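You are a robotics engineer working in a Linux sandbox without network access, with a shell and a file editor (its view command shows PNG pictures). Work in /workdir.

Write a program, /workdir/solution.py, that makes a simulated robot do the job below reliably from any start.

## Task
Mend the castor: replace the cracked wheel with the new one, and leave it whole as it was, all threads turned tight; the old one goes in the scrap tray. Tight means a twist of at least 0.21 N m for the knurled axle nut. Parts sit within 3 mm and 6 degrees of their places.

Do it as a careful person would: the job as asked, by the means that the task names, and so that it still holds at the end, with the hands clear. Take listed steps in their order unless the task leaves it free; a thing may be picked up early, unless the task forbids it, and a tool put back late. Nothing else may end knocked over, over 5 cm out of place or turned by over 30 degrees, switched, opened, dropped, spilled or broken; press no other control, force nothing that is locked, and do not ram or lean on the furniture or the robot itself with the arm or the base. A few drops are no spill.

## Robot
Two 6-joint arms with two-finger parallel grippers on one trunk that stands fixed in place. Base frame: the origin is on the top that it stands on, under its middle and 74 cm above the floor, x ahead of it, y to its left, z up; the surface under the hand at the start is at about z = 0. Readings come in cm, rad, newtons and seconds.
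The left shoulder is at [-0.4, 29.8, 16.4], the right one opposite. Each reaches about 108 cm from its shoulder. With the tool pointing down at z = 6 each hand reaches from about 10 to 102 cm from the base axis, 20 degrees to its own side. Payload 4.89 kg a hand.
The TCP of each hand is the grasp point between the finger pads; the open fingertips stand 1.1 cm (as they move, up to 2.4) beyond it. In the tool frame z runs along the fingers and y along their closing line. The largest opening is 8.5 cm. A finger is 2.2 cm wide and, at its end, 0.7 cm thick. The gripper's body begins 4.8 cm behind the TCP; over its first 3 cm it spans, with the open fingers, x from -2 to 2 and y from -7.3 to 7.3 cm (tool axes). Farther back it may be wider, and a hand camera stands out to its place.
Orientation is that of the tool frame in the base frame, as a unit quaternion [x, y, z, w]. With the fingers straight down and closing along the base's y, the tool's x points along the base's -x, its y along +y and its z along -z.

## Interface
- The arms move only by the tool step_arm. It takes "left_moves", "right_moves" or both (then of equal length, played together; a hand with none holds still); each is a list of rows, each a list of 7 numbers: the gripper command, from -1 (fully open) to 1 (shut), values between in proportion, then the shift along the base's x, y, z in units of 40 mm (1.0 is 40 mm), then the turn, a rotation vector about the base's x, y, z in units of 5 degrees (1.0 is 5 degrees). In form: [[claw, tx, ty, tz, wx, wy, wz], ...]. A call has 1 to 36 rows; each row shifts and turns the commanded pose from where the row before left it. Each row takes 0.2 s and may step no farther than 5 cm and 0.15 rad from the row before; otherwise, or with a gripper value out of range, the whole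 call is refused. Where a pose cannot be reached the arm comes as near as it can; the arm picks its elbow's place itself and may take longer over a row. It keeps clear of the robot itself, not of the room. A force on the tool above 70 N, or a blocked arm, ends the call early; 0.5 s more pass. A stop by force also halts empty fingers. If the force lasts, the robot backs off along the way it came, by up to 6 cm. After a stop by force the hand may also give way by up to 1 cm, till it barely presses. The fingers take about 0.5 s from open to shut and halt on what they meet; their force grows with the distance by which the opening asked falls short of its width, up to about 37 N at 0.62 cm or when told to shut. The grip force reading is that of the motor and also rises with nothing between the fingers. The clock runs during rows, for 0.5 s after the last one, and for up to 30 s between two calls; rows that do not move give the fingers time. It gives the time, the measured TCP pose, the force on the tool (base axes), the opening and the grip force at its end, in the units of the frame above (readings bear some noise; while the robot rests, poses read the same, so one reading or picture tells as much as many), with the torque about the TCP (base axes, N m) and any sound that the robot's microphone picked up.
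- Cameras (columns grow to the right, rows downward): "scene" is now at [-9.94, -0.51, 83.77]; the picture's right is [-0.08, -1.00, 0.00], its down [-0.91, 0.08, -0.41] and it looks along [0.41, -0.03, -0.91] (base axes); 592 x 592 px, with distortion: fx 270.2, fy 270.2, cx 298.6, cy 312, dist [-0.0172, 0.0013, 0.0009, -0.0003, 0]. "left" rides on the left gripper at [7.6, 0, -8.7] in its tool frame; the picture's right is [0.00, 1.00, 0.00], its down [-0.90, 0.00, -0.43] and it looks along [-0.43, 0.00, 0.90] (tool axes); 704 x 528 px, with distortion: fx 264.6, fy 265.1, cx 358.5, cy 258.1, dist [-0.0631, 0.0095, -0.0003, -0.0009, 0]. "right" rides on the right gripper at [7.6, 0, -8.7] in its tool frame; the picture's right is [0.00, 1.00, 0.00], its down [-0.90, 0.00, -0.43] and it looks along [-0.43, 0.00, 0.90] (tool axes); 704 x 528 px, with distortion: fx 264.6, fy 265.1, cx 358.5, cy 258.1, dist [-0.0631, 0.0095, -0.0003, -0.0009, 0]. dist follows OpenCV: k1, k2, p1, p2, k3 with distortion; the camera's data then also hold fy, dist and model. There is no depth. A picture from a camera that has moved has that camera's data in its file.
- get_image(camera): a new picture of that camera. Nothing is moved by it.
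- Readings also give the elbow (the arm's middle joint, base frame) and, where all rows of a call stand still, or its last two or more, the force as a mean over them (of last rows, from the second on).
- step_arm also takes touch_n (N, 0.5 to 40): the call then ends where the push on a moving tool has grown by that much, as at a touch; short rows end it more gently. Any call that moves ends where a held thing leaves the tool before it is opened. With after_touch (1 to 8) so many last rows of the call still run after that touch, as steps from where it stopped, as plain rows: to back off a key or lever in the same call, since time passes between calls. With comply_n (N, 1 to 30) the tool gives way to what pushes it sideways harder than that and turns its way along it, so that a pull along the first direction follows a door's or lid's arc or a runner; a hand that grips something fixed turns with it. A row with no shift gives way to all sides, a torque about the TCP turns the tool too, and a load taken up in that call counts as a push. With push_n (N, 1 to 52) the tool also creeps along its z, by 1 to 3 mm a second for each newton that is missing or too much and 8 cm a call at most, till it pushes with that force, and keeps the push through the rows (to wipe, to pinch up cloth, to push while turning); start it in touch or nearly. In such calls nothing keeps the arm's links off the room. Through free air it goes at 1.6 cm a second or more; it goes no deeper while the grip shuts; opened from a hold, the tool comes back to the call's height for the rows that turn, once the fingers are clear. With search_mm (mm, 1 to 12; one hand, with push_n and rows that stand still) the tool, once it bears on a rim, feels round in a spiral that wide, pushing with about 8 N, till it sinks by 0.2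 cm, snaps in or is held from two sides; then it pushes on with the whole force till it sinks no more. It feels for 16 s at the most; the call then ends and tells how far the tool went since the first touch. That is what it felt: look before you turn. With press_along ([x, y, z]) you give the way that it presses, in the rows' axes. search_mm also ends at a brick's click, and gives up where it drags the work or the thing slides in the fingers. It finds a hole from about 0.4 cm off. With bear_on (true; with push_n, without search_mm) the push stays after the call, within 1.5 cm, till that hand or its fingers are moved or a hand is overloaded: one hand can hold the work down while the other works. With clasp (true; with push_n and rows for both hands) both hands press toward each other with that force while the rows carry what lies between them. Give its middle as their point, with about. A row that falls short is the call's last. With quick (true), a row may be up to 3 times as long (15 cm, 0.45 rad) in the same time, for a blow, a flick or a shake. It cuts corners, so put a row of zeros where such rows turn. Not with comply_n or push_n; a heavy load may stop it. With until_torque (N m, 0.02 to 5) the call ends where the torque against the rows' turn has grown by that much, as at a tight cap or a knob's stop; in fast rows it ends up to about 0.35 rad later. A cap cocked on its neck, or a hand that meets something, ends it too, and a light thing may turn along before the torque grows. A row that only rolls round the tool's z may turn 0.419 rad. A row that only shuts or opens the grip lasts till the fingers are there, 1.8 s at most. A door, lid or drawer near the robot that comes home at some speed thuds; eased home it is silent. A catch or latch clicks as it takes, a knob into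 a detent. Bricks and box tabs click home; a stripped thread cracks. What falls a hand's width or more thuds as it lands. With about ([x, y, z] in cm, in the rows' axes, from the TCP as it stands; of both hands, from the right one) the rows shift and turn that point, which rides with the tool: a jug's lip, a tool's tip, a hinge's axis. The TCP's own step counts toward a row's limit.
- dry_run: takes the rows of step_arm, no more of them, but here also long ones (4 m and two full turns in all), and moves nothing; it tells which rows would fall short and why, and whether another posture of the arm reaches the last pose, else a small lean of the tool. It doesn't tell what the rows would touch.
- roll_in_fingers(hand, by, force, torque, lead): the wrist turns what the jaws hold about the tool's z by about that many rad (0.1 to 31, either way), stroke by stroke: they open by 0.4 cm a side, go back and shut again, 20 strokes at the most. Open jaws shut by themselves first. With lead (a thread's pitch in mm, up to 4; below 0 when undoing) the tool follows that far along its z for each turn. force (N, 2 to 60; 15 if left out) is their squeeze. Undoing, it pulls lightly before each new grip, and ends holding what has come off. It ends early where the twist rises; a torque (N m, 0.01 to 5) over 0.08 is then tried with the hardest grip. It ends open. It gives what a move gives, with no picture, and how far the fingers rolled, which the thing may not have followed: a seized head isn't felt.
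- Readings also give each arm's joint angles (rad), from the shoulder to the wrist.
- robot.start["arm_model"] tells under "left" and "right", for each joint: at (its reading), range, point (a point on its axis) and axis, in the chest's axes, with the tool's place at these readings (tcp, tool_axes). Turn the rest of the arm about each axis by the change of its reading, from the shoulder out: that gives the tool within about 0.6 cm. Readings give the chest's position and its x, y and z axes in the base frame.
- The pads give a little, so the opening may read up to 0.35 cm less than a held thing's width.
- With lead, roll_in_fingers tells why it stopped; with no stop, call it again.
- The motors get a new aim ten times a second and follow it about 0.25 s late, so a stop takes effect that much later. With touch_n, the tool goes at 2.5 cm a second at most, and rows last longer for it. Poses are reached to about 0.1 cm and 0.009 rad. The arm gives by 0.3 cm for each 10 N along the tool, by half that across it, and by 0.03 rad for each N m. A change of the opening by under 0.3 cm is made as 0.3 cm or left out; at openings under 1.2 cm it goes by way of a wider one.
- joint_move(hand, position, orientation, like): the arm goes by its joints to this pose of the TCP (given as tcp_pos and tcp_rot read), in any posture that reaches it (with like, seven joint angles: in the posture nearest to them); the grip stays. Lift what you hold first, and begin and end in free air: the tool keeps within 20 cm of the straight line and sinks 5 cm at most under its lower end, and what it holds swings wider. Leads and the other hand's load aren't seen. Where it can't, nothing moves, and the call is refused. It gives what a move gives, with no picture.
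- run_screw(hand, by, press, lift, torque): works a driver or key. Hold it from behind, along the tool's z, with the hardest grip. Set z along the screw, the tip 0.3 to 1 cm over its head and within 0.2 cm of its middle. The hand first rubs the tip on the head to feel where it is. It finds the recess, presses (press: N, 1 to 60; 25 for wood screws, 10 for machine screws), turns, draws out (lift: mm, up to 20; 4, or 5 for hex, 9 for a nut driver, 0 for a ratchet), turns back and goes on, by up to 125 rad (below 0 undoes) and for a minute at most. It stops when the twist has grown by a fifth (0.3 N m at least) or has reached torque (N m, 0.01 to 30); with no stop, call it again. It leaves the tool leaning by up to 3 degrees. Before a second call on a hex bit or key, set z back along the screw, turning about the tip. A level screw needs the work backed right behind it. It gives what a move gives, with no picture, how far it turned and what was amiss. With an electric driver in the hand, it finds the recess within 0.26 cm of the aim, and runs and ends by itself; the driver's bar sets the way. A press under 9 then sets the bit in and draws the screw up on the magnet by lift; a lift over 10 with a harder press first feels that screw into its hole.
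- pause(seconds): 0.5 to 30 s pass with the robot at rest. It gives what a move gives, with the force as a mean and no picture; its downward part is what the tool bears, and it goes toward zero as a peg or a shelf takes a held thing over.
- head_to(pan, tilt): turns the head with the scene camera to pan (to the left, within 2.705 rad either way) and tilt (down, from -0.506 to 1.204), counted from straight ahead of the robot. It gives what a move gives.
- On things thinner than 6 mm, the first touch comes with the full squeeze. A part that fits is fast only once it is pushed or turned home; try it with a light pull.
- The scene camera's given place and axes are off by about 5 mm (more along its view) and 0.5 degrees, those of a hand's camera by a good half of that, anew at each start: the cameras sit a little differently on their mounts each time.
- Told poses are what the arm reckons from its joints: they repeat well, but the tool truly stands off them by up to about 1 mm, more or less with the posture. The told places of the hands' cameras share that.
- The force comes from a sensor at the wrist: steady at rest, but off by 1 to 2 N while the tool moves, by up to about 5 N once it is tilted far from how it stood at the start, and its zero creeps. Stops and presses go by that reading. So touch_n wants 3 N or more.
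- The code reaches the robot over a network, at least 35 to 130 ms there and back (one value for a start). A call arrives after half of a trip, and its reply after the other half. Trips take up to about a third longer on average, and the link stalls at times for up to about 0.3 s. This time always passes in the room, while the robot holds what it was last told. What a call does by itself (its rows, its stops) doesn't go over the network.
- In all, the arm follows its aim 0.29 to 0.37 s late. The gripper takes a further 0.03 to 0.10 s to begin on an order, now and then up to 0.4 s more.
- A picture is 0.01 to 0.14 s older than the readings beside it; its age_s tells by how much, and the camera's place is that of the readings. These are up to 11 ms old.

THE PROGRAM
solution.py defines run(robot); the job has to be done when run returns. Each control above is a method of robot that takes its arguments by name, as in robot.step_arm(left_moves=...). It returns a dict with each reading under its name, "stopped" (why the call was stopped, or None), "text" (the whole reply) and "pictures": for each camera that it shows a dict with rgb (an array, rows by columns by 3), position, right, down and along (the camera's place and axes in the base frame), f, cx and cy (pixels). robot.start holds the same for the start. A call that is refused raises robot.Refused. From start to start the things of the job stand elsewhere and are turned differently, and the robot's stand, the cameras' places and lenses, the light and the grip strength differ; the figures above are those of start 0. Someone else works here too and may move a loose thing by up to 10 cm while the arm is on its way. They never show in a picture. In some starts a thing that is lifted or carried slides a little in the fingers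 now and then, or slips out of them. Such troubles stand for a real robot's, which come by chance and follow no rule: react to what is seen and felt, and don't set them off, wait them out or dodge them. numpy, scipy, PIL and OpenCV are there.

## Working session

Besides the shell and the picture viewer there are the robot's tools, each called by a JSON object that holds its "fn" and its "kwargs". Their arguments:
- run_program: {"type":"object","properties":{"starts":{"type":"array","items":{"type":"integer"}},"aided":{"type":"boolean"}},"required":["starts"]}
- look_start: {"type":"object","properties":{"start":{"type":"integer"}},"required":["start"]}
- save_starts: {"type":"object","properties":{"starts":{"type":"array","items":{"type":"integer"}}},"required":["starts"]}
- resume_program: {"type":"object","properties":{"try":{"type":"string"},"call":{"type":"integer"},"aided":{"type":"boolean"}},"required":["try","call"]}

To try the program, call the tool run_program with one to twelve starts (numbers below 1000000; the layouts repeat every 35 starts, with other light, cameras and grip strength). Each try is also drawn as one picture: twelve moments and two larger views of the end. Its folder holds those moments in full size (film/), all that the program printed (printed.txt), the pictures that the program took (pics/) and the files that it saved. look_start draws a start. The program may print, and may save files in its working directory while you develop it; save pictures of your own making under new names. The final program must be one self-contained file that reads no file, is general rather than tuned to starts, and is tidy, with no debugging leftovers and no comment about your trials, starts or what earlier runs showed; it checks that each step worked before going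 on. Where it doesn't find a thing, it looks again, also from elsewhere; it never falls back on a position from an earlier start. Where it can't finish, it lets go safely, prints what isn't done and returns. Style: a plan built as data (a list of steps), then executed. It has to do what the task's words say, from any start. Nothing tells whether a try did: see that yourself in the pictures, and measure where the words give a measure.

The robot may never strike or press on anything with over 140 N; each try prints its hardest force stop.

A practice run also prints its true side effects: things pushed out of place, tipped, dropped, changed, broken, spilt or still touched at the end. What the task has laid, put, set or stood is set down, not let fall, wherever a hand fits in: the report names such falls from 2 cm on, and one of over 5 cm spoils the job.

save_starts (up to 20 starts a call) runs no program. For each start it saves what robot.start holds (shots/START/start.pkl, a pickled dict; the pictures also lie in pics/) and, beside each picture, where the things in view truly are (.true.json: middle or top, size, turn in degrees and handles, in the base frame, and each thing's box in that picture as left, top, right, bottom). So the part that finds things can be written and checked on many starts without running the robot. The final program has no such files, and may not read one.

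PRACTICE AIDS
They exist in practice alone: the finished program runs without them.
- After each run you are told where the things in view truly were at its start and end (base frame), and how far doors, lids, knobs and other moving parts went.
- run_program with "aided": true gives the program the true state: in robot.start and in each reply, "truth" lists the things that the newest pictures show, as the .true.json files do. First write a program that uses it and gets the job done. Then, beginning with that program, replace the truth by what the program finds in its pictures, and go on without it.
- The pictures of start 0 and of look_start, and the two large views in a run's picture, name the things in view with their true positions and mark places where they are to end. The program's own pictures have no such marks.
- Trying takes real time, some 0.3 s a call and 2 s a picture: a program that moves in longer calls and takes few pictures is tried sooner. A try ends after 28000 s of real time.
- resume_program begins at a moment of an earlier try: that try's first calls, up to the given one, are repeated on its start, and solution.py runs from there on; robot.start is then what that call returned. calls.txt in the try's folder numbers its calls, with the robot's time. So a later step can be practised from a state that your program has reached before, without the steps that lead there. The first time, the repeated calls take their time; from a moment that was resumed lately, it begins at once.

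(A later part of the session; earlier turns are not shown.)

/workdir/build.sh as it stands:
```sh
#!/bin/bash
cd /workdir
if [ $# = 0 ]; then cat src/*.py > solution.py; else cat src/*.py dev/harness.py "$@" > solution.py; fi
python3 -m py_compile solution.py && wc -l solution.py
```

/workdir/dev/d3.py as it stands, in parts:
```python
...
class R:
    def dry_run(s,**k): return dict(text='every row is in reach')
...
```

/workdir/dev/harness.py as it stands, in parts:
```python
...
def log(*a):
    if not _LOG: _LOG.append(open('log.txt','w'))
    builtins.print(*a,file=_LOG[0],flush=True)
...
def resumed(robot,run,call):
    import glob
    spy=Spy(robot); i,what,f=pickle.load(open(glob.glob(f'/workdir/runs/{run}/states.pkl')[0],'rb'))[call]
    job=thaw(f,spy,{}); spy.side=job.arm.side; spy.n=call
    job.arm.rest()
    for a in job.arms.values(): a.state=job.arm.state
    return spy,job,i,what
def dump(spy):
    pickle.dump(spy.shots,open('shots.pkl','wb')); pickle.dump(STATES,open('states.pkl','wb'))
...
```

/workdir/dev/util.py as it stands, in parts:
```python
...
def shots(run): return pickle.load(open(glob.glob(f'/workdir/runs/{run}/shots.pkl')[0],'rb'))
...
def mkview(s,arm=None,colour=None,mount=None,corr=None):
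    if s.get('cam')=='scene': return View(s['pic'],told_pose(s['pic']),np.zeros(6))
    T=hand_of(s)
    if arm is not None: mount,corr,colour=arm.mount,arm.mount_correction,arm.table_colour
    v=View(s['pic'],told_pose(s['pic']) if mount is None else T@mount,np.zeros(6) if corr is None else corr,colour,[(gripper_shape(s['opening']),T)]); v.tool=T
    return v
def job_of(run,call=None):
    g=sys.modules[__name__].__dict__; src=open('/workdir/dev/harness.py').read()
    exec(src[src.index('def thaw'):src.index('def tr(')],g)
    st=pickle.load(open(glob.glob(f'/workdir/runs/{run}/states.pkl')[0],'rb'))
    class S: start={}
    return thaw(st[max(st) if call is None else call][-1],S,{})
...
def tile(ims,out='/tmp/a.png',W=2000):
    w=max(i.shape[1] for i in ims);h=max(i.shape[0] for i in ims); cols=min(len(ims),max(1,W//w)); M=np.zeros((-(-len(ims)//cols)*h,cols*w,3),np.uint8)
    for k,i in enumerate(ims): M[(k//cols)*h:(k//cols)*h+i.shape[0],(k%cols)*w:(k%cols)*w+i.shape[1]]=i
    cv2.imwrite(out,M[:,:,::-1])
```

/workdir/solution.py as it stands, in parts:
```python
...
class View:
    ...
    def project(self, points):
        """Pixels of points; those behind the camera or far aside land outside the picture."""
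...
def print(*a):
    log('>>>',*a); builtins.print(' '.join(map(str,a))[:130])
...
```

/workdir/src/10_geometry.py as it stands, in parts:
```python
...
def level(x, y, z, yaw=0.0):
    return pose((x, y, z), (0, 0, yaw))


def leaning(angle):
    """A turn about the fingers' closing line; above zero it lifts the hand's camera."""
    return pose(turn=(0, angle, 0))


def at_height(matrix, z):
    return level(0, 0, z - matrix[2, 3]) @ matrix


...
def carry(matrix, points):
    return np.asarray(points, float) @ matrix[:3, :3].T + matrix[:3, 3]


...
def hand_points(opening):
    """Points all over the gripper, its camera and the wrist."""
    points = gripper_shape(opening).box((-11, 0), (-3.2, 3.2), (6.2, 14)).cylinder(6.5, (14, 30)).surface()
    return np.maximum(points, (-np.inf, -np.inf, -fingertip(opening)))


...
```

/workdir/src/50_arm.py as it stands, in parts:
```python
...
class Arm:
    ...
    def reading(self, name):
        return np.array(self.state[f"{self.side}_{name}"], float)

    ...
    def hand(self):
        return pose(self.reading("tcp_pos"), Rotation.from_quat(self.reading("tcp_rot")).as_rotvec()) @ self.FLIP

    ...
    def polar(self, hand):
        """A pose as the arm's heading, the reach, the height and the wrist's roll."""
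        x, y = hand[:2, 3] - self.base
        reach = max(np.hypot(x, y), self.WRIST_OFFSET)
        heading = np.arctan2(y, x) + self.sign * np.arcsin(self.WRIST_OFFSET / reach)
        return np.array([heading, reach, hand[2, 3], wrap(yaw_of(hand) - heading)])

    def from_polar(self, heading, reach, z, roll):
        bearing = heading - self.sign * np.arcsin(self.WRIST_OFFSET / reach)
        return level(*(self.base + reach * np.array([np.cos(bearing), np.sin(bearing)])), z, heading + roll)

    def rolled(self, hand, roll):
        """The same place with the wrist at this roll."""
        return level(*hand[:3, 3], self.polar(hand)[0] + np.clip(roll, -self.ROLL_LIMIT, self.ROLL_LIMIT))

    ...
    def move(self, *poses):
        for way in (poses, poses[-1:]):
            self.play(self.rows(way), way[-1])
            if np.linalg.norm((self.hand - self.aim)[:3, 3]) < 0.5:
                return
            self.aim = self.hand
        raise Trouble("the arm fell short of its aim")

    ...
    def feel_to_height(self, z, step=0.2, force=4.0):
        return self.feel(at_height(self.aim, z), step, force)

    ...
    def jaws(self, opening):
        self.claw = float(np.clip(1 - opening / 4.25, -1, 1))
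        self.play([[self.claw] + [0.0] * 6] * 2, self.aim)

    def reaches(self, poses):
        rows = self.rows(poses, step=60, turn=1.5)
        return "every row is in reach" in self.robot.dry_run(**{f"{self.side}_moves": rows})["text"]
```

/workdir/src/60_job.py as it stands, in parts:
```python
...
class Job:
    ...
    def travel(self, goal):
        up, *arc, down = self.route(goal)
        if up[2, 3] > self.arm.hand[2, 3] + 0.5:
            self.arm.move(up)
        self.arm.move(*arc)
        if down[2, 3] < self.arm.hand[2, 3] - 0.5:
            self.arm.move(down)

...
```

```bash
cd /workdir; ls runs | tail -13; grep -n "STATE" runs/026_start3/log.txt | tail -12; awk '/STEP 16/{f=1} f' runs/026_start3/log.txt | head -30 | cut -c1-260
```

```text
025_start26
026_start1
026_start14
026_start16
026_start17
026_start2
026_start20
026_start21
026_start24
026_start3
026_start30
026_start34
026_start5
602:STATE STEP 15 fit the fork plate after call 404
660:STATE STEP 16 fit the washer after call 436
693:STATE recover after call 467
726:STATE recover after call 499
759:STATE recover after call 531
792:STATE recover after call 563
825:STATE recover after call 595
858:STATE recover after call 627
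891:STATE recover after call 659
924:STATE STEP 16 lift the hand off the work after call 691
925:STATE STEP 16 put what is in the hand on the table after call 692
926:STATE STEP 16 let go where the hand is after call 692
STATE STEP 16 fit the washer after call 436
  #437 t617 r2  [31.16, -12.56, 17.95] y0.789 t0.002 F [1.4, -0.3, -0.9] Tz -0.01 o 3.9  
  #438 dry right hand would fall short: row 14, 15 (row 14: the arm would meet the robot's body; short by 1.9 cm and 0.07 rad; no clear posture reaches the last pose from here; it does with the tool turned by [-
  #439 dry right hand would fall short: row 14, 15, 16 (row 14: the arm would meet the robot's body; short by 0.4 cm and 0.017 rad; no clear posture reaches the last pose from here; it does with the tool turned 
  #440 dry right hand would fall short: row 9, 10 (row 9: the arm would meet the robot's body; short by 1.9 cm and 0.105 rad; no clear posture reaches the last pose from here; it does with the tool turned by [-0
  #441 dry right hand would fall short: row 10, 11 (row 10: the arm would meet the robot's body; short by 1.9 cm and 0.14 rad; no clear posture reaches the last pose from here; it does with the tool turned by [-
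  #442 dry right hand would fall short: row 11, 12 (row 11: the arm would meet the robot's body; short by 1.9 cm and 0.175 rad; no clear posture reaches the last pose from here; it does with the tool turned by [
  #443 dry right hand would fall short: row 12, 13 (row 12: the arm would meet the robot's body; short by 1.9 cm and 0.209 rad; no clear posture reaches the last pose from here; it does with the tool turned by [
  #444 dry right hand would fall short: row 13, 14 (row 13: the arm would meet the robot's body; short by 1.9 cm and 0.262 rad; no clear posture reaches the last pose from here; it does with the tool turned by [
  #445 dry right hand would fall short: row 13, 14, 15 (row 13: the arm would meet the robot's body; short by 0.3 cm and 0.052 rad; no clear posture reaches the last pose from here; it does with the tool turned 
  #446 dry right hand would fall short: row 14, 15, 16 (row 14: the arm would meet the robot's body; short by 0.4 cm and 0.07 rad; no clear posture reaches the last pose from here; it does with the tool turned b
  #447 dry right hand would fall short: row 15, 16, 17 (row 15: the arm would meet the robot's body; short by 0.5 cm and 0.087 rad; no clear posture reaches the last pose from here; it does with the tool turned 
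  #448 dry right hand would fall short: row 16, 17, 18 (row 16: the arm would meet the robot's body; short by 0.6 cm and 0.122 rad; no clear posture reaches the last pose from here; it does with the tool turned 
  #449 dry right hand would fall short: row 13, 14 (row 13: the arm would meet the robot's body; short by 0.8 cm and 0.0 rad; no clear posture reaches the last pose from here; it does with the tool turned by [-0
  #450 dry right hand would fall short: row 11, 12 (row 11: the arm would meet the robot's body; short by 0.7 cm and 0.017 rad; another posture of the arm reaches the last pose)
  #451 dry right hand would fall short: row 12, 13 (row 12: the arm would meet the robot's body; short by 0.7 cm and 0.0 rad; no clear posture reaches the last pose from here; it does with the tool turned by [-0
  #452 dry right hand would fall short: row 13 (row 13: the arm would meet the robot's body; short by 3.2 cm and 0.0 rad; no clear posture reaches the last pose from here; it does with the tool turned by [-0.175
  #453 dry right hand would fall short: row 14 (row 14: the arm would meet the robot's body; short by 4.9 cm and 0.0 rad; another posture of the arm reaches the last pose)
  #454 dry right hand would fall short: row 12 (row 12: the arm would meet the robot's body; short by 1.4 cm and 0.0 rad; no clear posture reaches the last pose from here; it does with the tool turned by [-0.209
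  #455 dry right hand would fall short: row 13, 15 (row 13: the arm would meet the robot's body; short by 0.3 cm and 0.017 rad; another posture of the arm reaches the last pose)
  #456 dry right hand would fall short: row 11 (row 11: the arm would meet the robot's body; short by 4.5 cm and 0.0 rad; no clear posture reaches the last pose from here; it does with the tool turned by [-0.244
  #457 dry right hand would fall short: row 14, 15, 16 (row 14: the arm would meet the robot's body; short by 0.4 cm and 0.017 rad; no clear posture reaches the last pose from here; it does with the tool turned 
  #458 dry right hand would fall short: row 10 (row 10: the arm would meet the robot's body; short by 9.6 cm and 0.0 rad; no clear posture reaches the last pose from here; it does with the tool turned by [-0.209
  #459 dry right hand would fall short: row 11 (row 11: the arm would meet the robot's body; short by 10.9 cm and 0.0 rad; no clear posture reaches the last pose from here; it does with the tool turned by [-0.14
  #460 dry right hand would fall short: row 11, 12 (row 11: the arm would meet the robot's body; short by 2.0 cm and 0.279 rad; no clear posture reaches the last pose from here; it does with the tool turned by [
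  #461 dry right hand would fall short: row 16, 17, 18 (row 16: the arm would meet the robot's body; short by 0.5 cm and 0.105 rad; no clear posture reaches the last pose from here; it does with the tool turned 
  #462 dry right hand would fall short: row 14, 15 (row 14: the arm would meet the robot's body; short by 1.8 cm and 0.209 rad; no clear posture reaches the last pose from here; it does with the tool turned by [
  #463 dry right hand would fall short: row 14, 15, 16 (row 14: the arm would meet the robot's body; short by 0.3 cm and 0.017 rad; no clear posture reaches the last pose from here; it does with the tool turned 
  #464 dry right hand would fall short: row 9, 10 (row 9: the arm would meet the robot's body; short by 2.3 cm and 0.209 rad; no clear posture reaches the last pose from here; it does with the tool turned by [-0
  #465 dry right hand would fall short: row 10, 11 (row 10: the arm would meet the robot's body; short by 2.0 cm and 0.227 rad; no clear posture reaches the last pose from here; it does with the tool turned by [
```

```bash
cd /workdir && awk '/STEP 15/{f=1} f' runs/026_start2/log.txt | grep -v "colours" | cut -c1-210 | awk '/align/{n++; if(n>0) {if ($0 ~ /agree 0\.[0-3]/) next}} {print}' | head -130
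```

```text
STATE STEP 15 fit the fork plate after call 448
  #449 t647 r2  [28.41, -15.52, 18.0] y0.789 t0.004 F [-0.9, -0.2, -0.2] Tz 0.0 o 4.88  
  #451 t650 r11  [38.94, -44.12, 17.95] y0.789 t0.003 F [-0.4, -0.3, 0.7] Tz -0.02 o 4.88  
  #453 image right (shot 65)
     search [(0.99, [36.0, -47.1]), (0.99, [41.7, -41.4]), (0.38, [31.4, -62.3]), (0.38, [23.6, -54.5])]
     align [ 36.031 -47.102   0.   ] yaw 0.789 tilt 0.000 agree 0.94 change [ 0.022 -0.01   0.   ] [0.    0.    0.004]
     align [ 41.472 -41.625   0.   ] yaw -2.353 tilt 0.000 agree 0.67 change [ 0.268 -0.016  0.   ] [0.    0.    0.003]
     align [ 36.031 -47.102   0.   ] yaw 0.789 tilt 0.000 agree 0.94 change [ 0.022 -0.01   0.   ] [0.    0.    0.001]
  #454 t653 r3  [39.0, -44.16, 6.46] y0.789 t0.004 F [-0.7, -0.2, 0.3] Tz -0.01 o 4.88  
  #456 image right (shot 66)
     search [(0.96, [36.0, -47.1]), (0.96, [41.7, -41.4]), (0.39, [20.1, -31.2]), (0.38, [52.0, -63.0])]
     align [ 36.006 -47.096   0.   ] yaw 0.788 tilt 0.000 agree 0.95 change [-0.014  0.022  0.   ] [0.    0.    0.003]
     align [ 41.46  -41.607   0.   ] yaw -2.353 tilt 0.000 agree 0.57 change [ 0.286 -0.047  0.   ] [0.    0.    0.003]
     align [ 36.006 -47.096   0.   ] yaw 0.788 tilt 0.000 agree 0.95 change [-0.014  0.022  0.   ] [ 0.     0.    -0.001]
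  #457 t655 r1  [39.03, -44.16, 4.78] y0.789 t0.004 F [-0.9, 0.6, 0.0] Tz 0.0 o 4.88  
  #458 t656 r1  [39.05, -44.16, 5.08] y0.789 t0.003 F [-0.7, -0.2, 0.0] Tz -0.01 o 4.88  
  #459 t657 r1  [39.03, -44.16, 4.8] y0.789 t0.004 F [-1.2, -0.5, 0.2] Tz 0.01 o 4.88  
  #460 t658 r1  [39.04, -44.18, 4.52] y0.789 t0.004 F [-0.7, 0.0, 0.9] Tz 0.0 o 4.88  
  #461 t659 r1  [38.92, -44.05, 4.19] y0.789 t0.004 F [-0.7, -0.4, 0.6] Tz 0.0 o 4.88  
  #462 t661 r6 {'touch_n': 4.0} [38.99, -44.09, 2.51] y0.789 t0.004 F [-0.6, 0.0, 0.5] Tz 0.0 o 4.88  
  #463 t663 r2  [38.98, -44.08, 2.51] y0.789 t0.002 F [-0.7, -0.6, 0.6] Tz -0.01 o 3.6  
  #464 t665 r7 {'touch_n': 12} [38.93, -44.06, 5.48] y0.789 t0.002 F [-0.5, 0.0, -1.4] Tz -0.02 o 3.6  
  #465 t667 r4  [38.91, -44.03, 18.03] y0.789 t0.002 F [-0.8, 0.0, 0.0] Tz -0.01 o 0.0 the held thing left the tool; the comman ['heard: thud']
>>> Trouble in the step 'fit the fork plate': stopped in row 4 (right hand): the held thing left the tool; the commanded pose is now the measured one
STATE recover after call 465
  #467 t669 r2  [38.91, -44.04, 18.03] y0.789 t0.000 F [-0.8, 0.3, -0.1] Tz -0.01 o 8.52  
STATE inspect after call 467
  #469 t672 r8  [35.94, -47.02, 18.0] y1.482 t0.004 F [0.1, 0.3, 0.7] Tz 0.01 o 8.52  
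  #471 image right (shot 67)
  #473 t677 r18  [35.95, -47.03, 17.99] y-0.618 t0.000 F [-0.5, -0.4, 0.5] Tz -0.01 o 8.52  
  #475 image right (shot 68)
  #477 t683 r18  [35.96, -47.04, 17.96] y-2.716 t0.002 F [-0.8, -0.3, -0.1] Tz -0.01 o 8.52  
  #479 image right (shot 69)
     TRUTH fork plate [37.8, -43.4, 1.8] yaw -52.0 tilt 90 [0.0, 3.6]
>>> inspect fork plate lost [ 35.9 -47.1  16.2] 0 true ([37.8, -43.4, 1.8], 90)
  #481 t691 r20  [51.9, -38.83, 32.0] y-0.218 t0.004 F [-0.9, -0.3, 0.2] Tz -0.01 o 8.52  
  #483 image right (shot 70)
     align [ 61.756 -12.602  -0.14 ] yaw 2.475 tilt 0.150 agree 0.50 change [-0.121 -0.019 -0.14 ] [ 0.148 -0.021  0.033]
     align [ 59.976 -15.928  -0.117] yaw 2.679 tilt 0.454 agree 0.45 change [-0.157  0.105 -0.621] [ 0.233 -0.098  0.069]
     align [ 65.669 -20.161  -0.274] yaw 0.813 tilt 0.124 agree 0.46 change [ 0.408  0.065 -0.274] [-0.072 -0.101 -0.063]
     align [ 53.994 -10.388   0.305] yaw -0.577 tilt 0.349 agree 0.40 change [ 0.021  0.186 -0.234] [-0.078 -0.043 -0.052]
STATE inspect after call 483
  #485 t703 r24  [65.69, -20.16, 31.95] y-1.955 t0.002 F [0.0, 0.2, 0.2] Tz -0.01 o 8.52  
  #487 image right (shot 71)
  #489 t709 r18  [65.68, -20.16, 31.97] y0.146 t0.006 F [-0.1, 0.1, 0.1] Tz 0.0 o 8.52  
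  #491 image right (shot 72)
  #493 t714 r18  [65.68, -20.15, 31.97] y2.241 t0.002 F [-0.6, -0.1, 0.2] Tz 0.0 o 8.52  
  #495 image right (shot 73)
     align [ 60.118 -14.495   0.973] yaw 2.425 tilt 0.269 agree 0.52 change [-0.021 -0.107  0.477] [-0.122  0.059 -0.014]
     align [ 55.176 -10.263   3.079] yaw -0.698 tilt 0.409 agree 0.47 change [-0.28   0.105  0.198] [ 0.121  0.092 -0.005]
     align [ 59.096 -14.591  -0.226] yaw 2.408 tilt 0.144 agree 0.47 change [ 0.061 -0.02  -0.226] [-0.069  0.126 -0.031]
     align [53.44  -9.666  0.273] yaw -0.628 tilt 0.066 agree 0.43 change [0.523 0.126 0.273] [ 0.016 -0.064  0.071]
     align [54.147 -9.407  2.291] yaw -0.704 tilt 0.201 agree 0.46 change [ 0.203  0.137 -0.477] [ 0.094 -0.122 -0.001]
     align [ 59.856 -14.211   1.515] yaw 2.409 tilt 0.257 agree 0.46 change [ 0.283  0.066 -1.265] [-0.176 -0.116 -0.044]
     TRUTH fork plate [37.8, -43.4, 1.8] yaw -52.0 tilt 90 [0.0, 3.6]
>>> inspect fork plate astray [ 60.2 -14.7   1.7] 15 true ([37.8, -43.4, 1.8], 90)
  #496 t731 r2  [65.68, -20.15, 31.96] y2.239 t0.002 F [-0.6, 0.1, 0.2] Tz 0.0 o 4.91  
  #498 t737 r22  [57.22, -12.04, 31.98] y-0.743 t0.004 F [-0.8, -0.5, 0.1] Tz 0.0 o 4.91  
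  #499 t738 r4  [57.2, -11.99, 17.97] y-0.741 t0.006 F [-0.8, 0.1, 0.2] Tz 0.0 o 4.91  
  #500 t740 r3  [57.17, -12.04, 8.45] y-0.741 t0.004 F [-1.4, -0.5, 2.2] Tz 0.01 o 4.91  
  #501 t740 r1  [57.19, -12.08, 6.86] y-0.743 t0.002 F [-1.3, -0.3, 1.8] Tz 0.0 o 4.91  
  #502 t741 r1  [57.18, -12.03, 7.03] y-0.743 t0.004 F [-0.8, 0.3, -0.2] Tz 0.0 o 4.91  
  #503 t742 r1  [57.21, -12.05, 6.81] y-0.743 t0.004 F [-1.2, -0.5, 2.2] Tz -0.01 o 4.91  
  #504 t743 r1  [57.2, -12.07, 6.55] y-0.743 t0.002 F [-1.8, -0.7, 2.2] Tz 0.0 o 4.91  
  #505 t744 r1  [57.1, -11.99, 6.16] y-0.743 t0.004 F [-1.5, -0.3, 1.4] Tz 0.0 o 4.91  
  #506 t746 r6 {'touch_n': 4.0} [57.1, -12.02, 5.53] y-0.743 t0.004 F [-0.3, -0.2, -0.1] Tz -0.01 o 4.91 the force on the tool changed by as much 
>>> Trouble in the step 'fit the fork plate': the fingers met something above the fork plate
STATE recover after call 506
  #508 t752 r25 {'touch_n': 12} [57.13, -11.99, 18.03] y-0.741 t0.004 F [-0.3, 0.3, -0.2] Tz -0.03 o 4.91  
  #509 t754 r2  [57.13, -11.99, 18.03] y-0.741 t0.004 F [-0.3, 0.5, -0.2] Tz -0.03 o 8.52  
STATE inspect after call 509
  #511 t755 r4  [57.14, -12.01, 32.06] y-0.741 t0.006 F [-1.2, -0.3, 0.5] Tz -0.02 o 8.52  
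  #512 t758 r8  [60.07, -14.49, 32.05] y-1.847 t0.004 F [0.0, 0.2, 0.2] Tz -0.01 o 8.52  
  #514 image right (shot 74)
  #516 t763 r18  [60.07, -14.47, 32.07] y0.243 t0.006 F [-0.5, -0.4, 0.4] Tz -0.02 o 8.52  
  #518 image right (shot 75)
  #520 t769 r18  [60.07, -14.46, 32.02] y2.347 t0.002 F [-0.2, 0.1, 0.3] Tz -0.01 o 8.52  
  #522 image right (shot 76)
     align [57.792 -7.534  0.607] yaw -0.714 tilt 0.217 agree 0.43 change [0.118 0.069 0.607] [-0.213  0.041 -0.011]
     align [57.799 -7.686  3.367] yaw -0.685 tilt 0.398 agree 0.42 change [-0.367 -0.013  0.472] [-0.164  0.065  0.018]
     align [57.846 -7.387  0.658] yaw -0.711 tilt 0.209 agree 0.40 change [0.215 0.538 0.075] [-0.062  0.1   -0.01 ]
     TRUTH fork plate [37.8, -43.4, 1.8] yaw -52.0 tilt 90 [0.0, 3.6]
>>> inspect fork plate astray [ 61.8 -11.7   3.4] 17 true ([37.8, -43.4, 1.8], 90)
  #523 t786 r2  [60.06, -14.47, 32.02] y2.345 t0.002 F [-0.3, -0.1, 0.2] Tz -0.01 o 4.91  
  #525 t788 r2  [58.98, -8.71, 31.99] y2.345 t0.003 F [-0.7, 0.1, 0.3] Tz -0.02 o 4.91  
  #526 t789 r4  [58.98, -8.64, 18.01] y2.345 t0.000 F [-0.7, 0.3, 1.0] Tz -0.02 o 4.91  
  #527 t791 r3  [58.95, -8.75, 8.42] y2.347 t0.015 F [-7.4, -4.7, 12.7] Tz 0.1 o 4.91  
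  #528 t792 r1  [58.87, -8.77, 7.12] y2.347 t0.024 F [-11.6, -8.2, 20.7] Tz 0.13 o 4.91  
  #529 t793 r1  [58.92, -8.76, 7.09] y2.353 t0.034 F [-24.5, -12.0, 38.5] Tz 0.29 o 4.85  
>>> Trouble in the step 'fit the fork plate': the arm fell short of its aim
STATE recover after call 529
  #531 t799 r22 {'touch_n': 12} [59.19, -8.67, 16.58] y2.342 t0.022 F [-0.5, 0.2, 0.4] Tz -0.03 o 4.91  
  #532 t800 r2  [59.19, -8.67, 16.58] y2.342 t0.023 F [-0.5, 0.2, 0.3] Tz -0.01 o 4.91  
  #534 t801 r1  [59.19, -8.67, 16.58] y2.342 t0.023 F [-0.5, 0.0, 0.5] Tz -0.02 o 4.91  
  #535 t802 r1  [58.95, -8.75, 18.01] y2.353 t0.034 F [0.2, 0.2, -0.2] Tz -0.02 o 4.91  
  #536 t803 r1  [59.07, -8.7, 18.02] y2.345 t0.000 F [-0.6, 0.0, 0.6] Tz 0.0 o 4.91  
  #537 t804 r3  [59.05, -8.7, 8.1] y2.345 t0.002 F [-2.7, -1.1, 4.6] Tz 0.02 o 4.91  
  #538 t805 r1  [59.0, -8.83, 7.2] y2.347 t0.026 F [-10.1, -7.5, 21.1] Tz 0.13 o 4.91  
  #539 t806 r1  [59.04, -8.81, 7.19] y2.351 t0.030 F [-21.9, -16.0, 41.3] Tz 0.07 o 4.85  
>>> Trouble in the step 'fit the fork plate': the arm fell short of its aim
STATE recover after call 539
  #541 t812 r22 {'touch_n': 12} [59.15, -8.56, 16.23] y2.347 t0.027 F [-1.2, 0.3, -0.1] Tz -0.02 o 4.91  
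  #542 t813 r2  [59.15, -8.56, 16.23] y2.347 t0.027 F [-1.1, 0.2, -0.3] Tz -0.02 o 4.91  
  #544 t814 r1  [59.15, -8.56, 16.23] y2.347 t0.027 F [-1.0, 0.2, -0.1] Tz -0.02 o 4.91  
  #545 t815 r1  [59.07, -8.86, 18.01] y2.347 t0.032 F [-0.7, 0.3, 0.5] Tz -0.01 o 4.91  
  #546 t816 r1  [59.1, -8.7, 18.02] y2.347 t0.004 F [-0.4, -0.1, -0.2] Tz -0.01 o 4.91  
  #547 t818 r3  [59.05, -8.76, 8.08] y2.347 t0.002 F [-0.8, -1.2, 1.5] Tz -0.02 o 4.91  
  #548 t818 r1  [59.05, -8.88, 7.26] y2.351 t0.027 F [-10.7, -8.2, 23.1] Tz 0.14 o 4.91  
  #549 t819 r1  [59.07, -8.85, 7.24] y2.351 t0.031 F [-19.4, -16.7, 42.6] Tz 0.27 o 4.88  
>>> Trouble in the step 'fit the fork plate': the arm fell short of its aim
STATE recover after call 549
  #551 t825 r22 {'touch_n': 12} [59.07, -8.57, 16.24] y2.342 t0.025 F [-0.2, -0.8, 0.2] Tz -0.01 o 4.91  
  #552 t826 r2  [59.08, -8.56, 16.25] y2.342 t0.025 F [-0.2, -0.4, -0.1] Tz -0.02 o 4.91  
  #554 t828 r1  [59.08, -8.56, 16.25] y2.342 t0.025 F [-0.2, -0.5, 0.0] Tz -0.02 o 4.91  
  #555 t828 r1  [59.1, -8.89, 17.94] y2.351 t0.033 F [-0.5, 0.0, 0.2] Tz -0.02 o 4.91  
  #556 t830 r1  [59.05, -8.75, 17.95] y2.345 t0.002 F [-0.9, 0.1, 0.5] Tz -0.02 o 4.91  
  #557 t831 r3  [59.09, -8.73, 8.05] y2.345 t0.004 F [-0.6, -1.2, 2.8] Tz -0.01 o 4.91  
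  #558 t832 r1  [59.04, -8.82, 7.5] y2.345 t0.008 F [-2.1, -1.9, 1.0] Tz 0.0 o 4.96 the force on the tool passed its limit a 
>>> Trouble in the step 'fit the fork plate': stopped in row 1 (right hand): the force on the tool passed its limit at 70 N (the readings are from after the stop); the commanded pose is now the measured one
STATE recover after call 558
  #560 t838 r22 {'touch_n': 12} [59.04, -8.83, 18.04] y2.345 t0.008 F [-0.8, -0.3, -0.2] Tz -0.02 o 4.91  
  #561 t839 r2  [59.05, -8.83, 18.05] y2.345 t0.010 F [-0.7, -0.4, -0.2] Tz -0.03 o 4.91  
  #563 t840 r1  [59.07, -8.71, 18.06] y2.344 t0.004 F [-0.9, -0.5, 0.4] Tz -0.03 o 4.91  
  #564 t841 r3  [59.06, -8.67, 8.15] y2.345 t0.002 F [-2.0, -1.1, 3.8] Tz 0.03 o 4.91  
  #565 t842 r1  [59.01, -8.8, 7.26] y2.347 t0.029 F [-10.1, -8.1, 21.1] Tz 0.13 o 4.91  
  #566 t843 r1  [59.05, -8.79, 7.24] y2.353 t0.032 F [-20.6, -15.0, 41.4] Tz 0.18 o 4.88  
>>> Trouble in the step 'fit the fork plate': the arm fell short of its aim
STATE recover after call 566
  #568 t849 r22 {'touch_n': 12} [59.15, -8.58, 16.22] y2.347 t0.026 F [-0.3, 0.0, 0.0] Tz -0.03 o 4.91  
  #569 t850 r2  [59.15, -8.58, 16.22] y2.347 t0.026 F [-0.3, 0.0, -0.1] Tz -0.03 o 4.91  
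```

```bash
cd /workdir && ls -l --time-style=full-iso runs/026_start*/log.txt runs/026_start1/solution.py | awk '{print $7,$9}'; grep -n "image right\|inspect\|STATE" runs/026_start1/log.txt | tail -24 | head -14; cat > /tmp/v.py <<'EOF'
import sys; sys.path.insert(0,'/workdir/dev')
from util import *
ims=[]
for run,idx,c in (('026_start1',None,(41.3,-12.9,0.5)),('026_start2',(67,68,69),(37.8,-43.4,1.8))):
    S=shots(run); job=job_of(run)
    for i in idx or (-3,-2,-1):
        v=mkview(S[i],job.arm); p=v.project(np.array(c)); h=50 if idx is None else 85; k=600/(2*h)
        M=np.array([[k,0,-k*(p[0]-h)],[0,k,-k*(p[1]-h)]])
        ims.append(np.clip(255*(cv2.warpAffine(v.rgb,M,(600,600),flags=cv2.INTER_CUBIC).clip(0,255)/255)**0.7,0,255).astype(np.uint8))
tile(ims,W=1800)
print(job.arm.base)
s=pickle.load(open('/workdir/shots/2/start.pkl','rb')); print(json.dumps(s['arm_model']['right'],default=lambda a:np.asarray(a).tolist())); print(s['right_tcp_pos'])
EOF
python3 /tmp/v.py
```

```text
09:48:19.950405350 runs/026_start1/log.txt
09:33:08.242443294 runs/026_start1/solution.py
09:55:07.139601851 runs/026_start14/log.txt
09:55:00.823074598 runs/026_start16/log.txt
09:54:01.082421659 runs/026_start17/log.txt
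09:53:42.058420749 runs/026_start2/log.txt
09:54:12.294422195 runs/026_start20/log.txt
09:53:46.339595019 runs/026_start21/log.txt
09:55:32.410426025 runs/026_start24/log.txt
09:53:44.542420868 runs/026_start3/log.txt
09:58:37.455598595 runs/026_start30/log.txt
09:55:18.819541985 runs/026_start34/log.txt
09:53:18.050419601 runs/026_start5/log.txt
532:  #387 image right (shot 55)
545:  #390 image right (shot 56)
564:  #401 image right (shot 57)
570:  #404 image right (shot 58)
583:  #414 image right (shot 59)
587:STATE STEP 14 fit the thread guard after call 414
590:  #419 image right (shot 60)
603:  #422 image right (shot 61)
622:  #433 image right (shot 62)
629:STATE recover after call 434
631:STATE inspect after call 436
633:  #440 image right (shot 63)
635:  #444 image right (shot 64)
637:  #448 image right (shot 65)
[  5.99 -42.01]
{"at": [-0.50126, -0.22358, 0.0, 1.62665, 1.40447, 1.5708, -0.50143], "range": [[-2.96706, 2.96706], [-1.65806, 1.95477], [0.0, 0.0], [0.03491, 2.86234], [-1.15192, 4.76475], [-2.96706, 2.96706], [-3.05433, 3.05433]], "point": [[6.0, -42.0, 0.0], [12.63, -29.9, 0.0], [12.63, -29.9, 0.0], [-1.93, -36.86, 41.45], [31.97, -55.43, 47.99], [38.07, -44.3, 47.99], [46.85, -49.11, 38.0]], "axis": [[0.0, 0.0, 1.0], [0.4806, 0.8769, 0.0], [0.0, 0.0, 0.0], [0.4806, 0.8769, 0.0], [-0.4806, -0.8769, 0.0], [-0.8769, 0.4806, -0.0014], [0.0012, -0.0007, -1.0]], "slides": [false, false, false, false, false, false, false], "tcp": [46.87, -49.12, 23.8], "tool_axes": [[-1.0, -0.0001, -0.0012], [-0.0001, 1.0, -0.0007], [0.0012, -0.0007, -1.0]]}
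[46.87, -49.1, 40.22]
```

View /tmp/a.png

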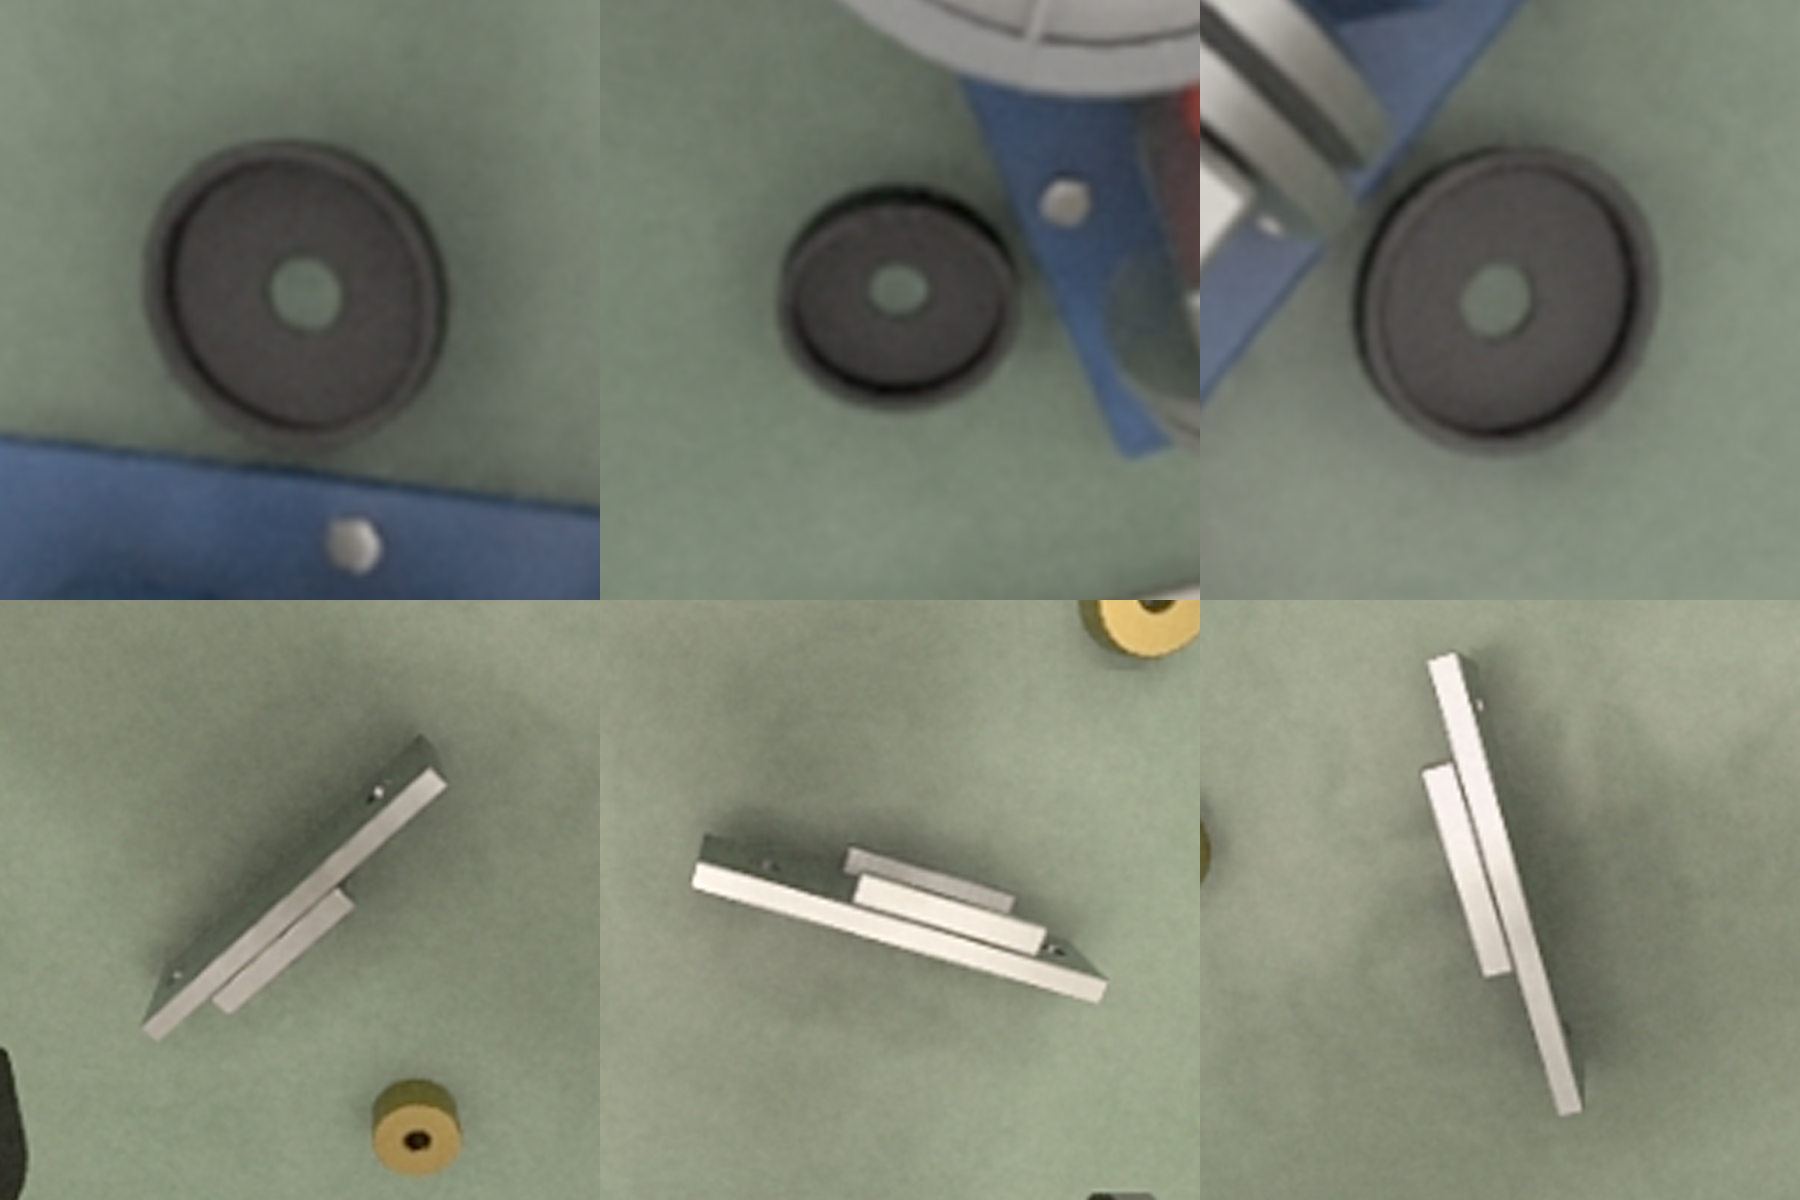

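```bash
cd /workdir && cat > dev/r.py <<'EOF'
def run(robot):
    spy,job,i,what=resumed(robot,'018_start26',22)
    arm=job.arm
    try:
        arm.jaws(6.0)
        P=arm.from_polar(0.75,45,20,0); log('P',P[:3,3], arm.base)
        job.travel(P)
        for lean,roll in ((-0.6,np.pi-0.3),(-0.75,np.pi-0.3),(-0.9,np.pi-0.3),(-1.05,np.pi-0.3),(-1.2,np.pi-0.3),(0.8,0),(1.0,0),(1.15,0),(1.3,0)):
            H=arm.rolled(P,roll)
            if abs(arm.polar(arm.aim)[3]-roll)>1 : arm.move(arm.rolled(P,arm.polar(arm.aim)[3])); job.travel(H)
            H=H@leaning(lean)
            if not arm.reaches([H,at_height(H,1)]): log('unreachable',lean); 
            arm.move(H)
            pts=carry(at_height(H,0),hand_points(6.0)); z=-pts[:,2].min()
            arm.move(at_height(H,z+2.0)); t=arm.feel_to_height(-0.5,step=0.3)
            log('LEAN',lean,'model touch z %.2f'%z,'real',t,arm.hand[2,3],arm.reading('joint angles'))
            arm.move(H)
        arm.move(arm.rolled(P,0))
        for z in (2.5,18):
          for lean in (0,0.2,0.4,0.6,0.87):
            for roll in (0,0.8,-0.8,1.57,-1.57) if lean else (0,):
                out=''
                for reach in (36,32,30,28,26,24,22,20,18,16,14):
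                    b=0.3; G=level(*(arm.base+reach*np.array([np.cos(b),np.sin(b)])),z,b+roll)@leaning(lean)
                    rows=arm.rows([at_height(G,18),G],step=60,turn=1.5)
                    txt=robot.dry_run(left_moves=rows)['text']
                    far=carry(G,(0,0,24.2)); h=arm.polar(level(*far))[0]; n=np.array([-np.sin(h),np.cos(h),0]); link=np.cross(n,G[:3,2]); link/=np.linalg.norm(link)
                    near=far-10*link; rad=(near[:2]-arm.base)@(np.cos(h),np.sin(h))
                    ok='every row' in txt
                    out+=f" {reach}:{'+' if ok else '-'}({rad:.0f},{near[2]:.0f})"
                    if not ok: break
                log('REACH z',z,'lean',lean,'roll',roll,out[-60:],txt[27:90] if not ok else '')
    except Exception: log(traceback.format_exc())
    dump(spy)
EOF
./build.sh dev/r.py
```

```text
1637 solution.py
```

{"fn": "resume_program", "kwargs": {"try": "018_start26", "call": 22, "aided": true}}

```text
start 26: the program ran to its end; ended at 154 s after 443 calls; force stops 0; side effects: none; picture: runs/027_start26/film.png
truly, at the start (base frame, cm): new wheel middle [10.8, -8.2, 1.4], turned -118.0 degrees; brake block middle [27.7, 13.3, 6.0], turned -135.0 degrees; outer wheel middle [26.9, 14.1, 7.7], turned -135.0 degrees; thread guard middle [26.9, 14.1, 8.8], turned -135.0 degrees; fork plate middle [29.6, 11.4, 10.2], turned -135.0 degrees; thick washer middle [26.9, 14.1, 10.4], turned -135.0 degrees; knurled axle nut middle [26.9, 14.1, 11.4], turned -135.0 degrees; cracked wheel middle [26.9, 14.1, 4.3], turned -135.0 degrees; scrap tray top [55.5, 34.3, 0.4], turned -135.0 degrees; leaflet middle [52.1, -1.1, 13.3], turned -130.0 degrees; scrap tray middle [55.5, 34.3, 2.0], turned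 -135.0 degrees
truly, at the end (base frame, cm): new wheel middle [10.8, -8.2, 1.4], turned -118.0 degrees; brake block middle [27.7, 13.3, 6.0], turned -135.0 degrees; outer wheel middle [26.9, 14.1, 7.7], turned -135.0 degrees; thread guard middle [26.9, 14.1, 8.8], turned -135.0 degrees; fork plate middle [29.6, 11.4, 10.2], turned -135.0 degrees; knurled axle nut middle [26.9, 14.1, 11.4], turned -135.0 degrees; cracked wheel middle [26.9, 14.1, 4.3], turned -135.0 degrees; scrap tray top [55.5, 34.3, 0.4], turned -135.0 degrees; scrap tray middle [55.5, 34.3, 2.0], turned -135.0 degrees
```

```bash
cd /workdir && grep -v "^  #" runs/027_start26/log.txt | cut -c1-200; grep "dry" runs/027_start26/log.txt | cut -c1-200
```

```text
P [46.521 61.582 20.   ] [ 6.   42.01]
LEAN -0.6 model touch z 2.23 real True 2.18 [-0.681  0.483  0.     1.824  1.721  1.702  2.946]
LEAN -0.75 model touch z 2.96 real True 2.15 [-0.672  0.569  0.     1.714  1.548  1.721  2.972]
LEAN -0.9 model touch z 4.76 real True 2.03 [-0.661  0.66   0.     1.604  1.379  1.737  3.005]
LEAN -1.05 model touch z 6.46 real True 3.33 [-0.656  0.735  0.     1.492  1.189  1.749  3.03 ]
LEAN -1.2 model touch z 8.01 real True 5.23 [-0.651  0.801  0.     1.386  0.995  1.758  3.061]
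LEAN 0.8 model touch z 2.18 real True 2.11 [-0.752  0.588  0.     1.693  1.484  1.576 -0.007]
LEAN 1.0 model touch z 2.05 real True 1.95 [-0.75   0.716  0.     1.55   1.264  1.576 -0.007]
LEAN 1.15 model touch z 1.89 real True 1.76 [-0.75   0.81   0.     1.45   1.108  1.576 -0.003]
LEAN 1.3 model touch z 2.50 real True 2.87 [-0.752  0.885  0.     1.356  0.941  1.576 -0.005]
REACH z 2.5 lean 0 roll 0  32:+(19,27) 30:+(17,27) 28:+(15,27) 26:+(12,27) 24:-(10,27)  row 2 (row 2: the arm would meet the robot's body; short by 1.
REACH z 2.5 lean 0.2 roll 0 ) 26:+(18,28) 24:+(16,28) 22:+(13,28) 20:+(11,28) 18:-(9,28)  row 2 (row 2: the arm would meet the robot's body; short by 1.
REACH z 2.5 lean 0.2 roll 0.8  28:+(19,28) 26:+(17,28) 24:+(14,28) 22:+(12,28) 20:-(10,28)  row 2 (row 2: the arm would meet the robot's body; short by 7.
REACH z 2.5 lean 0.2 roll -0.8  28:+(19,27) 26:+(16,27) 24:+(14,27) 22:+(12,27) 20:-(10,27)  row 2 (row 2: the arm would meet the robot's body; short by 1.
REACH z 2.5 lean 0.2 roll 1.57 ) 30:+(17,27) 28:+(15,27) 26:+(13,28) 24:+(11,28) 22:-(8,28)  row 2 (row 2: the arm would meet the robot's body; short by 1.
REACH z 2.5 lean 0.2 roll -1.57  32:+(20,26) 30:+(17,26) 28:+(15,26) 26:+(13,26) 24:-(11,25)  row 3 (row 3: the arm would meet the robot's body; short by 2.
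REACH z 2.5 lean 0.4 roll 0  22:+(19,28) 20:+(17,28) 18:+(15,28) 16:+(12,28) 14:-(10,28)  row 2 (row 2: the arm would meet the robot's body; short by 15
REACH z 2.5 lean 0.4 roll 0.8  26:+(21,29) 24:+(19,29) 22:+(17,29) 20:+(15,29) 18:-(13,29)  row 2 (row 2: the arm would meet the robot's body; short by 6.
REACH z 2.5 lean 0.4 roll -0.8  24:+(19,27) 22:+(16,27) 20:+(14,27) 18:+(12,27) 16:-(10,27)  row 2 (row 2: the arm would meet the robot's body; short by 1.
REACH z 2.5 lean 0.4 roll 1.57  30:+(19,28) 28:+(17,28) 26:+(15,28) 24:+(13,28) 22:-(10,28)  row 2 (row 2: the arm would meet the robot's body; short by 14
REACH z 2.5 lean 0.4 roll -1.57  32:+(21,24) 30:+(19,24) 28:+(16,24) 26:+(14,24) 24:-(12,24)  row 3 (row 3: the arm would meet the robot's body; short by 1.
REACH z 2.5 lean 0.6 roll 0  22:+(25,28) 20:+(22,28) 18:+(20,28) 16:+(18,28) 14:+(16,28) 
REACH z 2.5 lean 0.6 roll 0.8  24:+(24,28) 22:+(22,28) 20:+(20,28) 18:+(18,28) 16:-(16,28)  row 1, 2 (row 1: the arm would meet the robot's body; short by
REACH z 2.5 lean 0.6 roll -0.8  22:+(21,26) 20:+(19,26) 18:+(17,26) 16:+(15,26) 14:-(12,26)  row 2 (row 2: the arm would meet the robot's body; short by 5.
REACH z 2.5 lean 0.6 roll 1.57  30:+(21,27) 28:+(19,27) 26:+(17,27) 24:+(16,28) 22:-(14,28)  row 1, 2 (row 1: the arm would meet the robot's body; short by
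REACH z 2.5 lean 0.6 roll -1.57  30:+(20,23) 28:+(18,23) 26:+(16,23) 24:+(14,23) 22:-(12,23)  row 3 (row 3: the arm would meet the robot's body; short by 3.
REACH z 2.5 lean 0.87 roll 0  22:+(32,26) 20:+(29,26) 18:+(27,26) 16:+(25,25) 14:+(23,25) 
REACH z 2.5 lean 0.87 roll 0.8  24:+(30,26) 22:+(28,26) 20:+(26,26) 18:+(24,26) 16:-(22,26)  row 2 (row 2: the arm would meet the robot's body; short by 15
REACH z 2.5 lean 0.87 roll -0.8  22:+(27,24) 20:+(25,24) 18:+(23,24) 16:+(21,24) 14:-(19,24)  row 2 (row 2: the arm would meet the robot's body; short by 5.
REACH z 2.5 lean 0.87 roll 1.57  30:+(25,25) 28:+(24,25) 26:+(22,25) 24:+(20,25) 22:-(19,25)  row 1, 2 (row 1: the arm would meet the robot's body; short by
REACH z 2.5 lean 0.87 roll -1.57  28:+(21,20) 26:+(19,20) 24:+(18,20) 22:+(16,21) 20:-(14,21)  row 3 (row 3: the arm would meet the robot's body; short by 1.
REACH z 18 lean 0 roll 0 42) 26:+(12,42) 24:+(10,42) 22:+(8,42) 20:+(5,42) 18:-(2,42)  row 1, 2 (row 1: the arm would meet the robot's body; short by
REACH z 18 lean 0.2 roll 0 43) 22:+(13,43) 20:+(11,43) 18:+(9,43) 16:+(6,43) 14:-(3,43)  row 1, 2 (row 1: the arm would meet the robot's body; short by
REACH z 18 lean 0.2 roll 0.8 4) 24:+(14,44) 22:+(12,44) 20:+(10,44) 18:+(7,44) 16:-(5,44)  row 1, 2 (row 1: the arm would meet the robot's body; short by
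REACH z 18 lean 0.2 roll -0.8 3) 24:+(14,42) 22:+(12,42) 20:+(10,42) 18:+(7,42) 16:-(4,42)  row 1, 2 (row 1: the arm would meet the robot's body; short by
REACH z 18 lean 0.2 roll 1.57 3) 28:+(15,43) 26:+(13,43) 24:+(11,43) 22:+(8,43) 20:-(6,43)  row 1, 2 (row 1: the arm would meet the robot's body; short by
REACH z 18 lean 0.2 roll -1.57 41) 26:+(13,41) 24:+(11,41) 22:+(8,41) 20:+(6,41) 18:-(3,41)  row 2, 3 (row 2: the arm would meet the robot's body; short by
REACH z 18 lean 0.4 roll 0  22:+(19,44) 20:+(17,44) 18:+(15,44) 16:+(12,44) 14:+(10,44) 
REACH z 18 lean 0.4 roll 0.8  24:+(19,44) 22:+(17,44) 20:+(15,44) 18:+(13,44) 16:-(10,44)  row 1, 2 (row 1: the arm would meet the robot's body; short by
REACH z 18 lean 0.4 roll -0.8 ) 22:+(16,42) 20:+(14,42) 18:+(12,42) 16:+(10,42) 14:+(7,42) 
REACH z 18 lean 0.4 roll 1.57 ) 28:+(17,43) 26:+(15,43) 24:+(13,43) 22:+(10,44) 20:-(8,44)  row 1, 2 (row 1: the arm would meet the robot's body; short by
REACH z 18 lean 0.4 roll -1.57 ,40) 22:+(10,40) 20:+(8,39) 18:+(5,39) 16:+(3,39) 14:-(0,39)  row 2, 3 (row 2: the arm would meet the robot's body; short by
REACH z 18 lean 0.6 roll 0  22:+(25,43) 20:+(22,43) 18:+(20,43) 16:+(18,43) 14:+(16,43) 
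REACH z 18 lean 0.6 roll 0.8  24:+(24,44) 22:+(22,44) 20:+(20,44) 18:+(18,44) 16:-(16,44)  row 1, 2 (row 1: the arm would meet the robot's body; short by
REACH z 18 lean 0.6 roll -0.8  22:+(21,42) 20:+(19,42) 18:+(17,42) 16:+(15,42) 14:+(12,42) 
REACH z 18 lean 0.6 roll 1.57  30:+(21,43) 28:+(19,43) 26:+(17,43) 24:+(16,43) 22:-(14,43)  row 1, 2 (row 1: the arm would meet the robot's body; short by
REACH z 18 lean 0.6 roll -1.57 38) 22:+(12,38) 20:+(10,38) 18:+(8,38) 16:+(6,38) 14:+(4,38) 
REACH z 18 lean 0.87 roll 0  22:+(32,41) 20:+(29,41) 18:+(27,41) 16:+(25,41) 14:+(23,41) 
REACH z 18 lean 0.87 roll 0.8  22:+(28,41) 20:+(26,41) 18:+(24,41) 16:+(22,41) 14:-(20,41)  row 1, 2 (row 1: the arm would meet the robot's body; short by
REACH z 18 lean 0.87 roll -0.8  22:+(27,40) 20:+(25,40) 18:+(23,40) 16:+(21,40) 14:+(19,40) 
REACH z 18 lean 0.87 roll 1.57  30:+(25,41) 28:+(24,41) 26:+(22,41) 24:+(20,41) 22:-(19,41)  row 1, 2 (row 1: the arm would meet the robot's body; short by
REACH z 18 lean 0.87 roll -1.57  22:+(16,36) 20:+(14,36) 18:+(13,37) 16:+(11,37) 14:+(10,37) 
```

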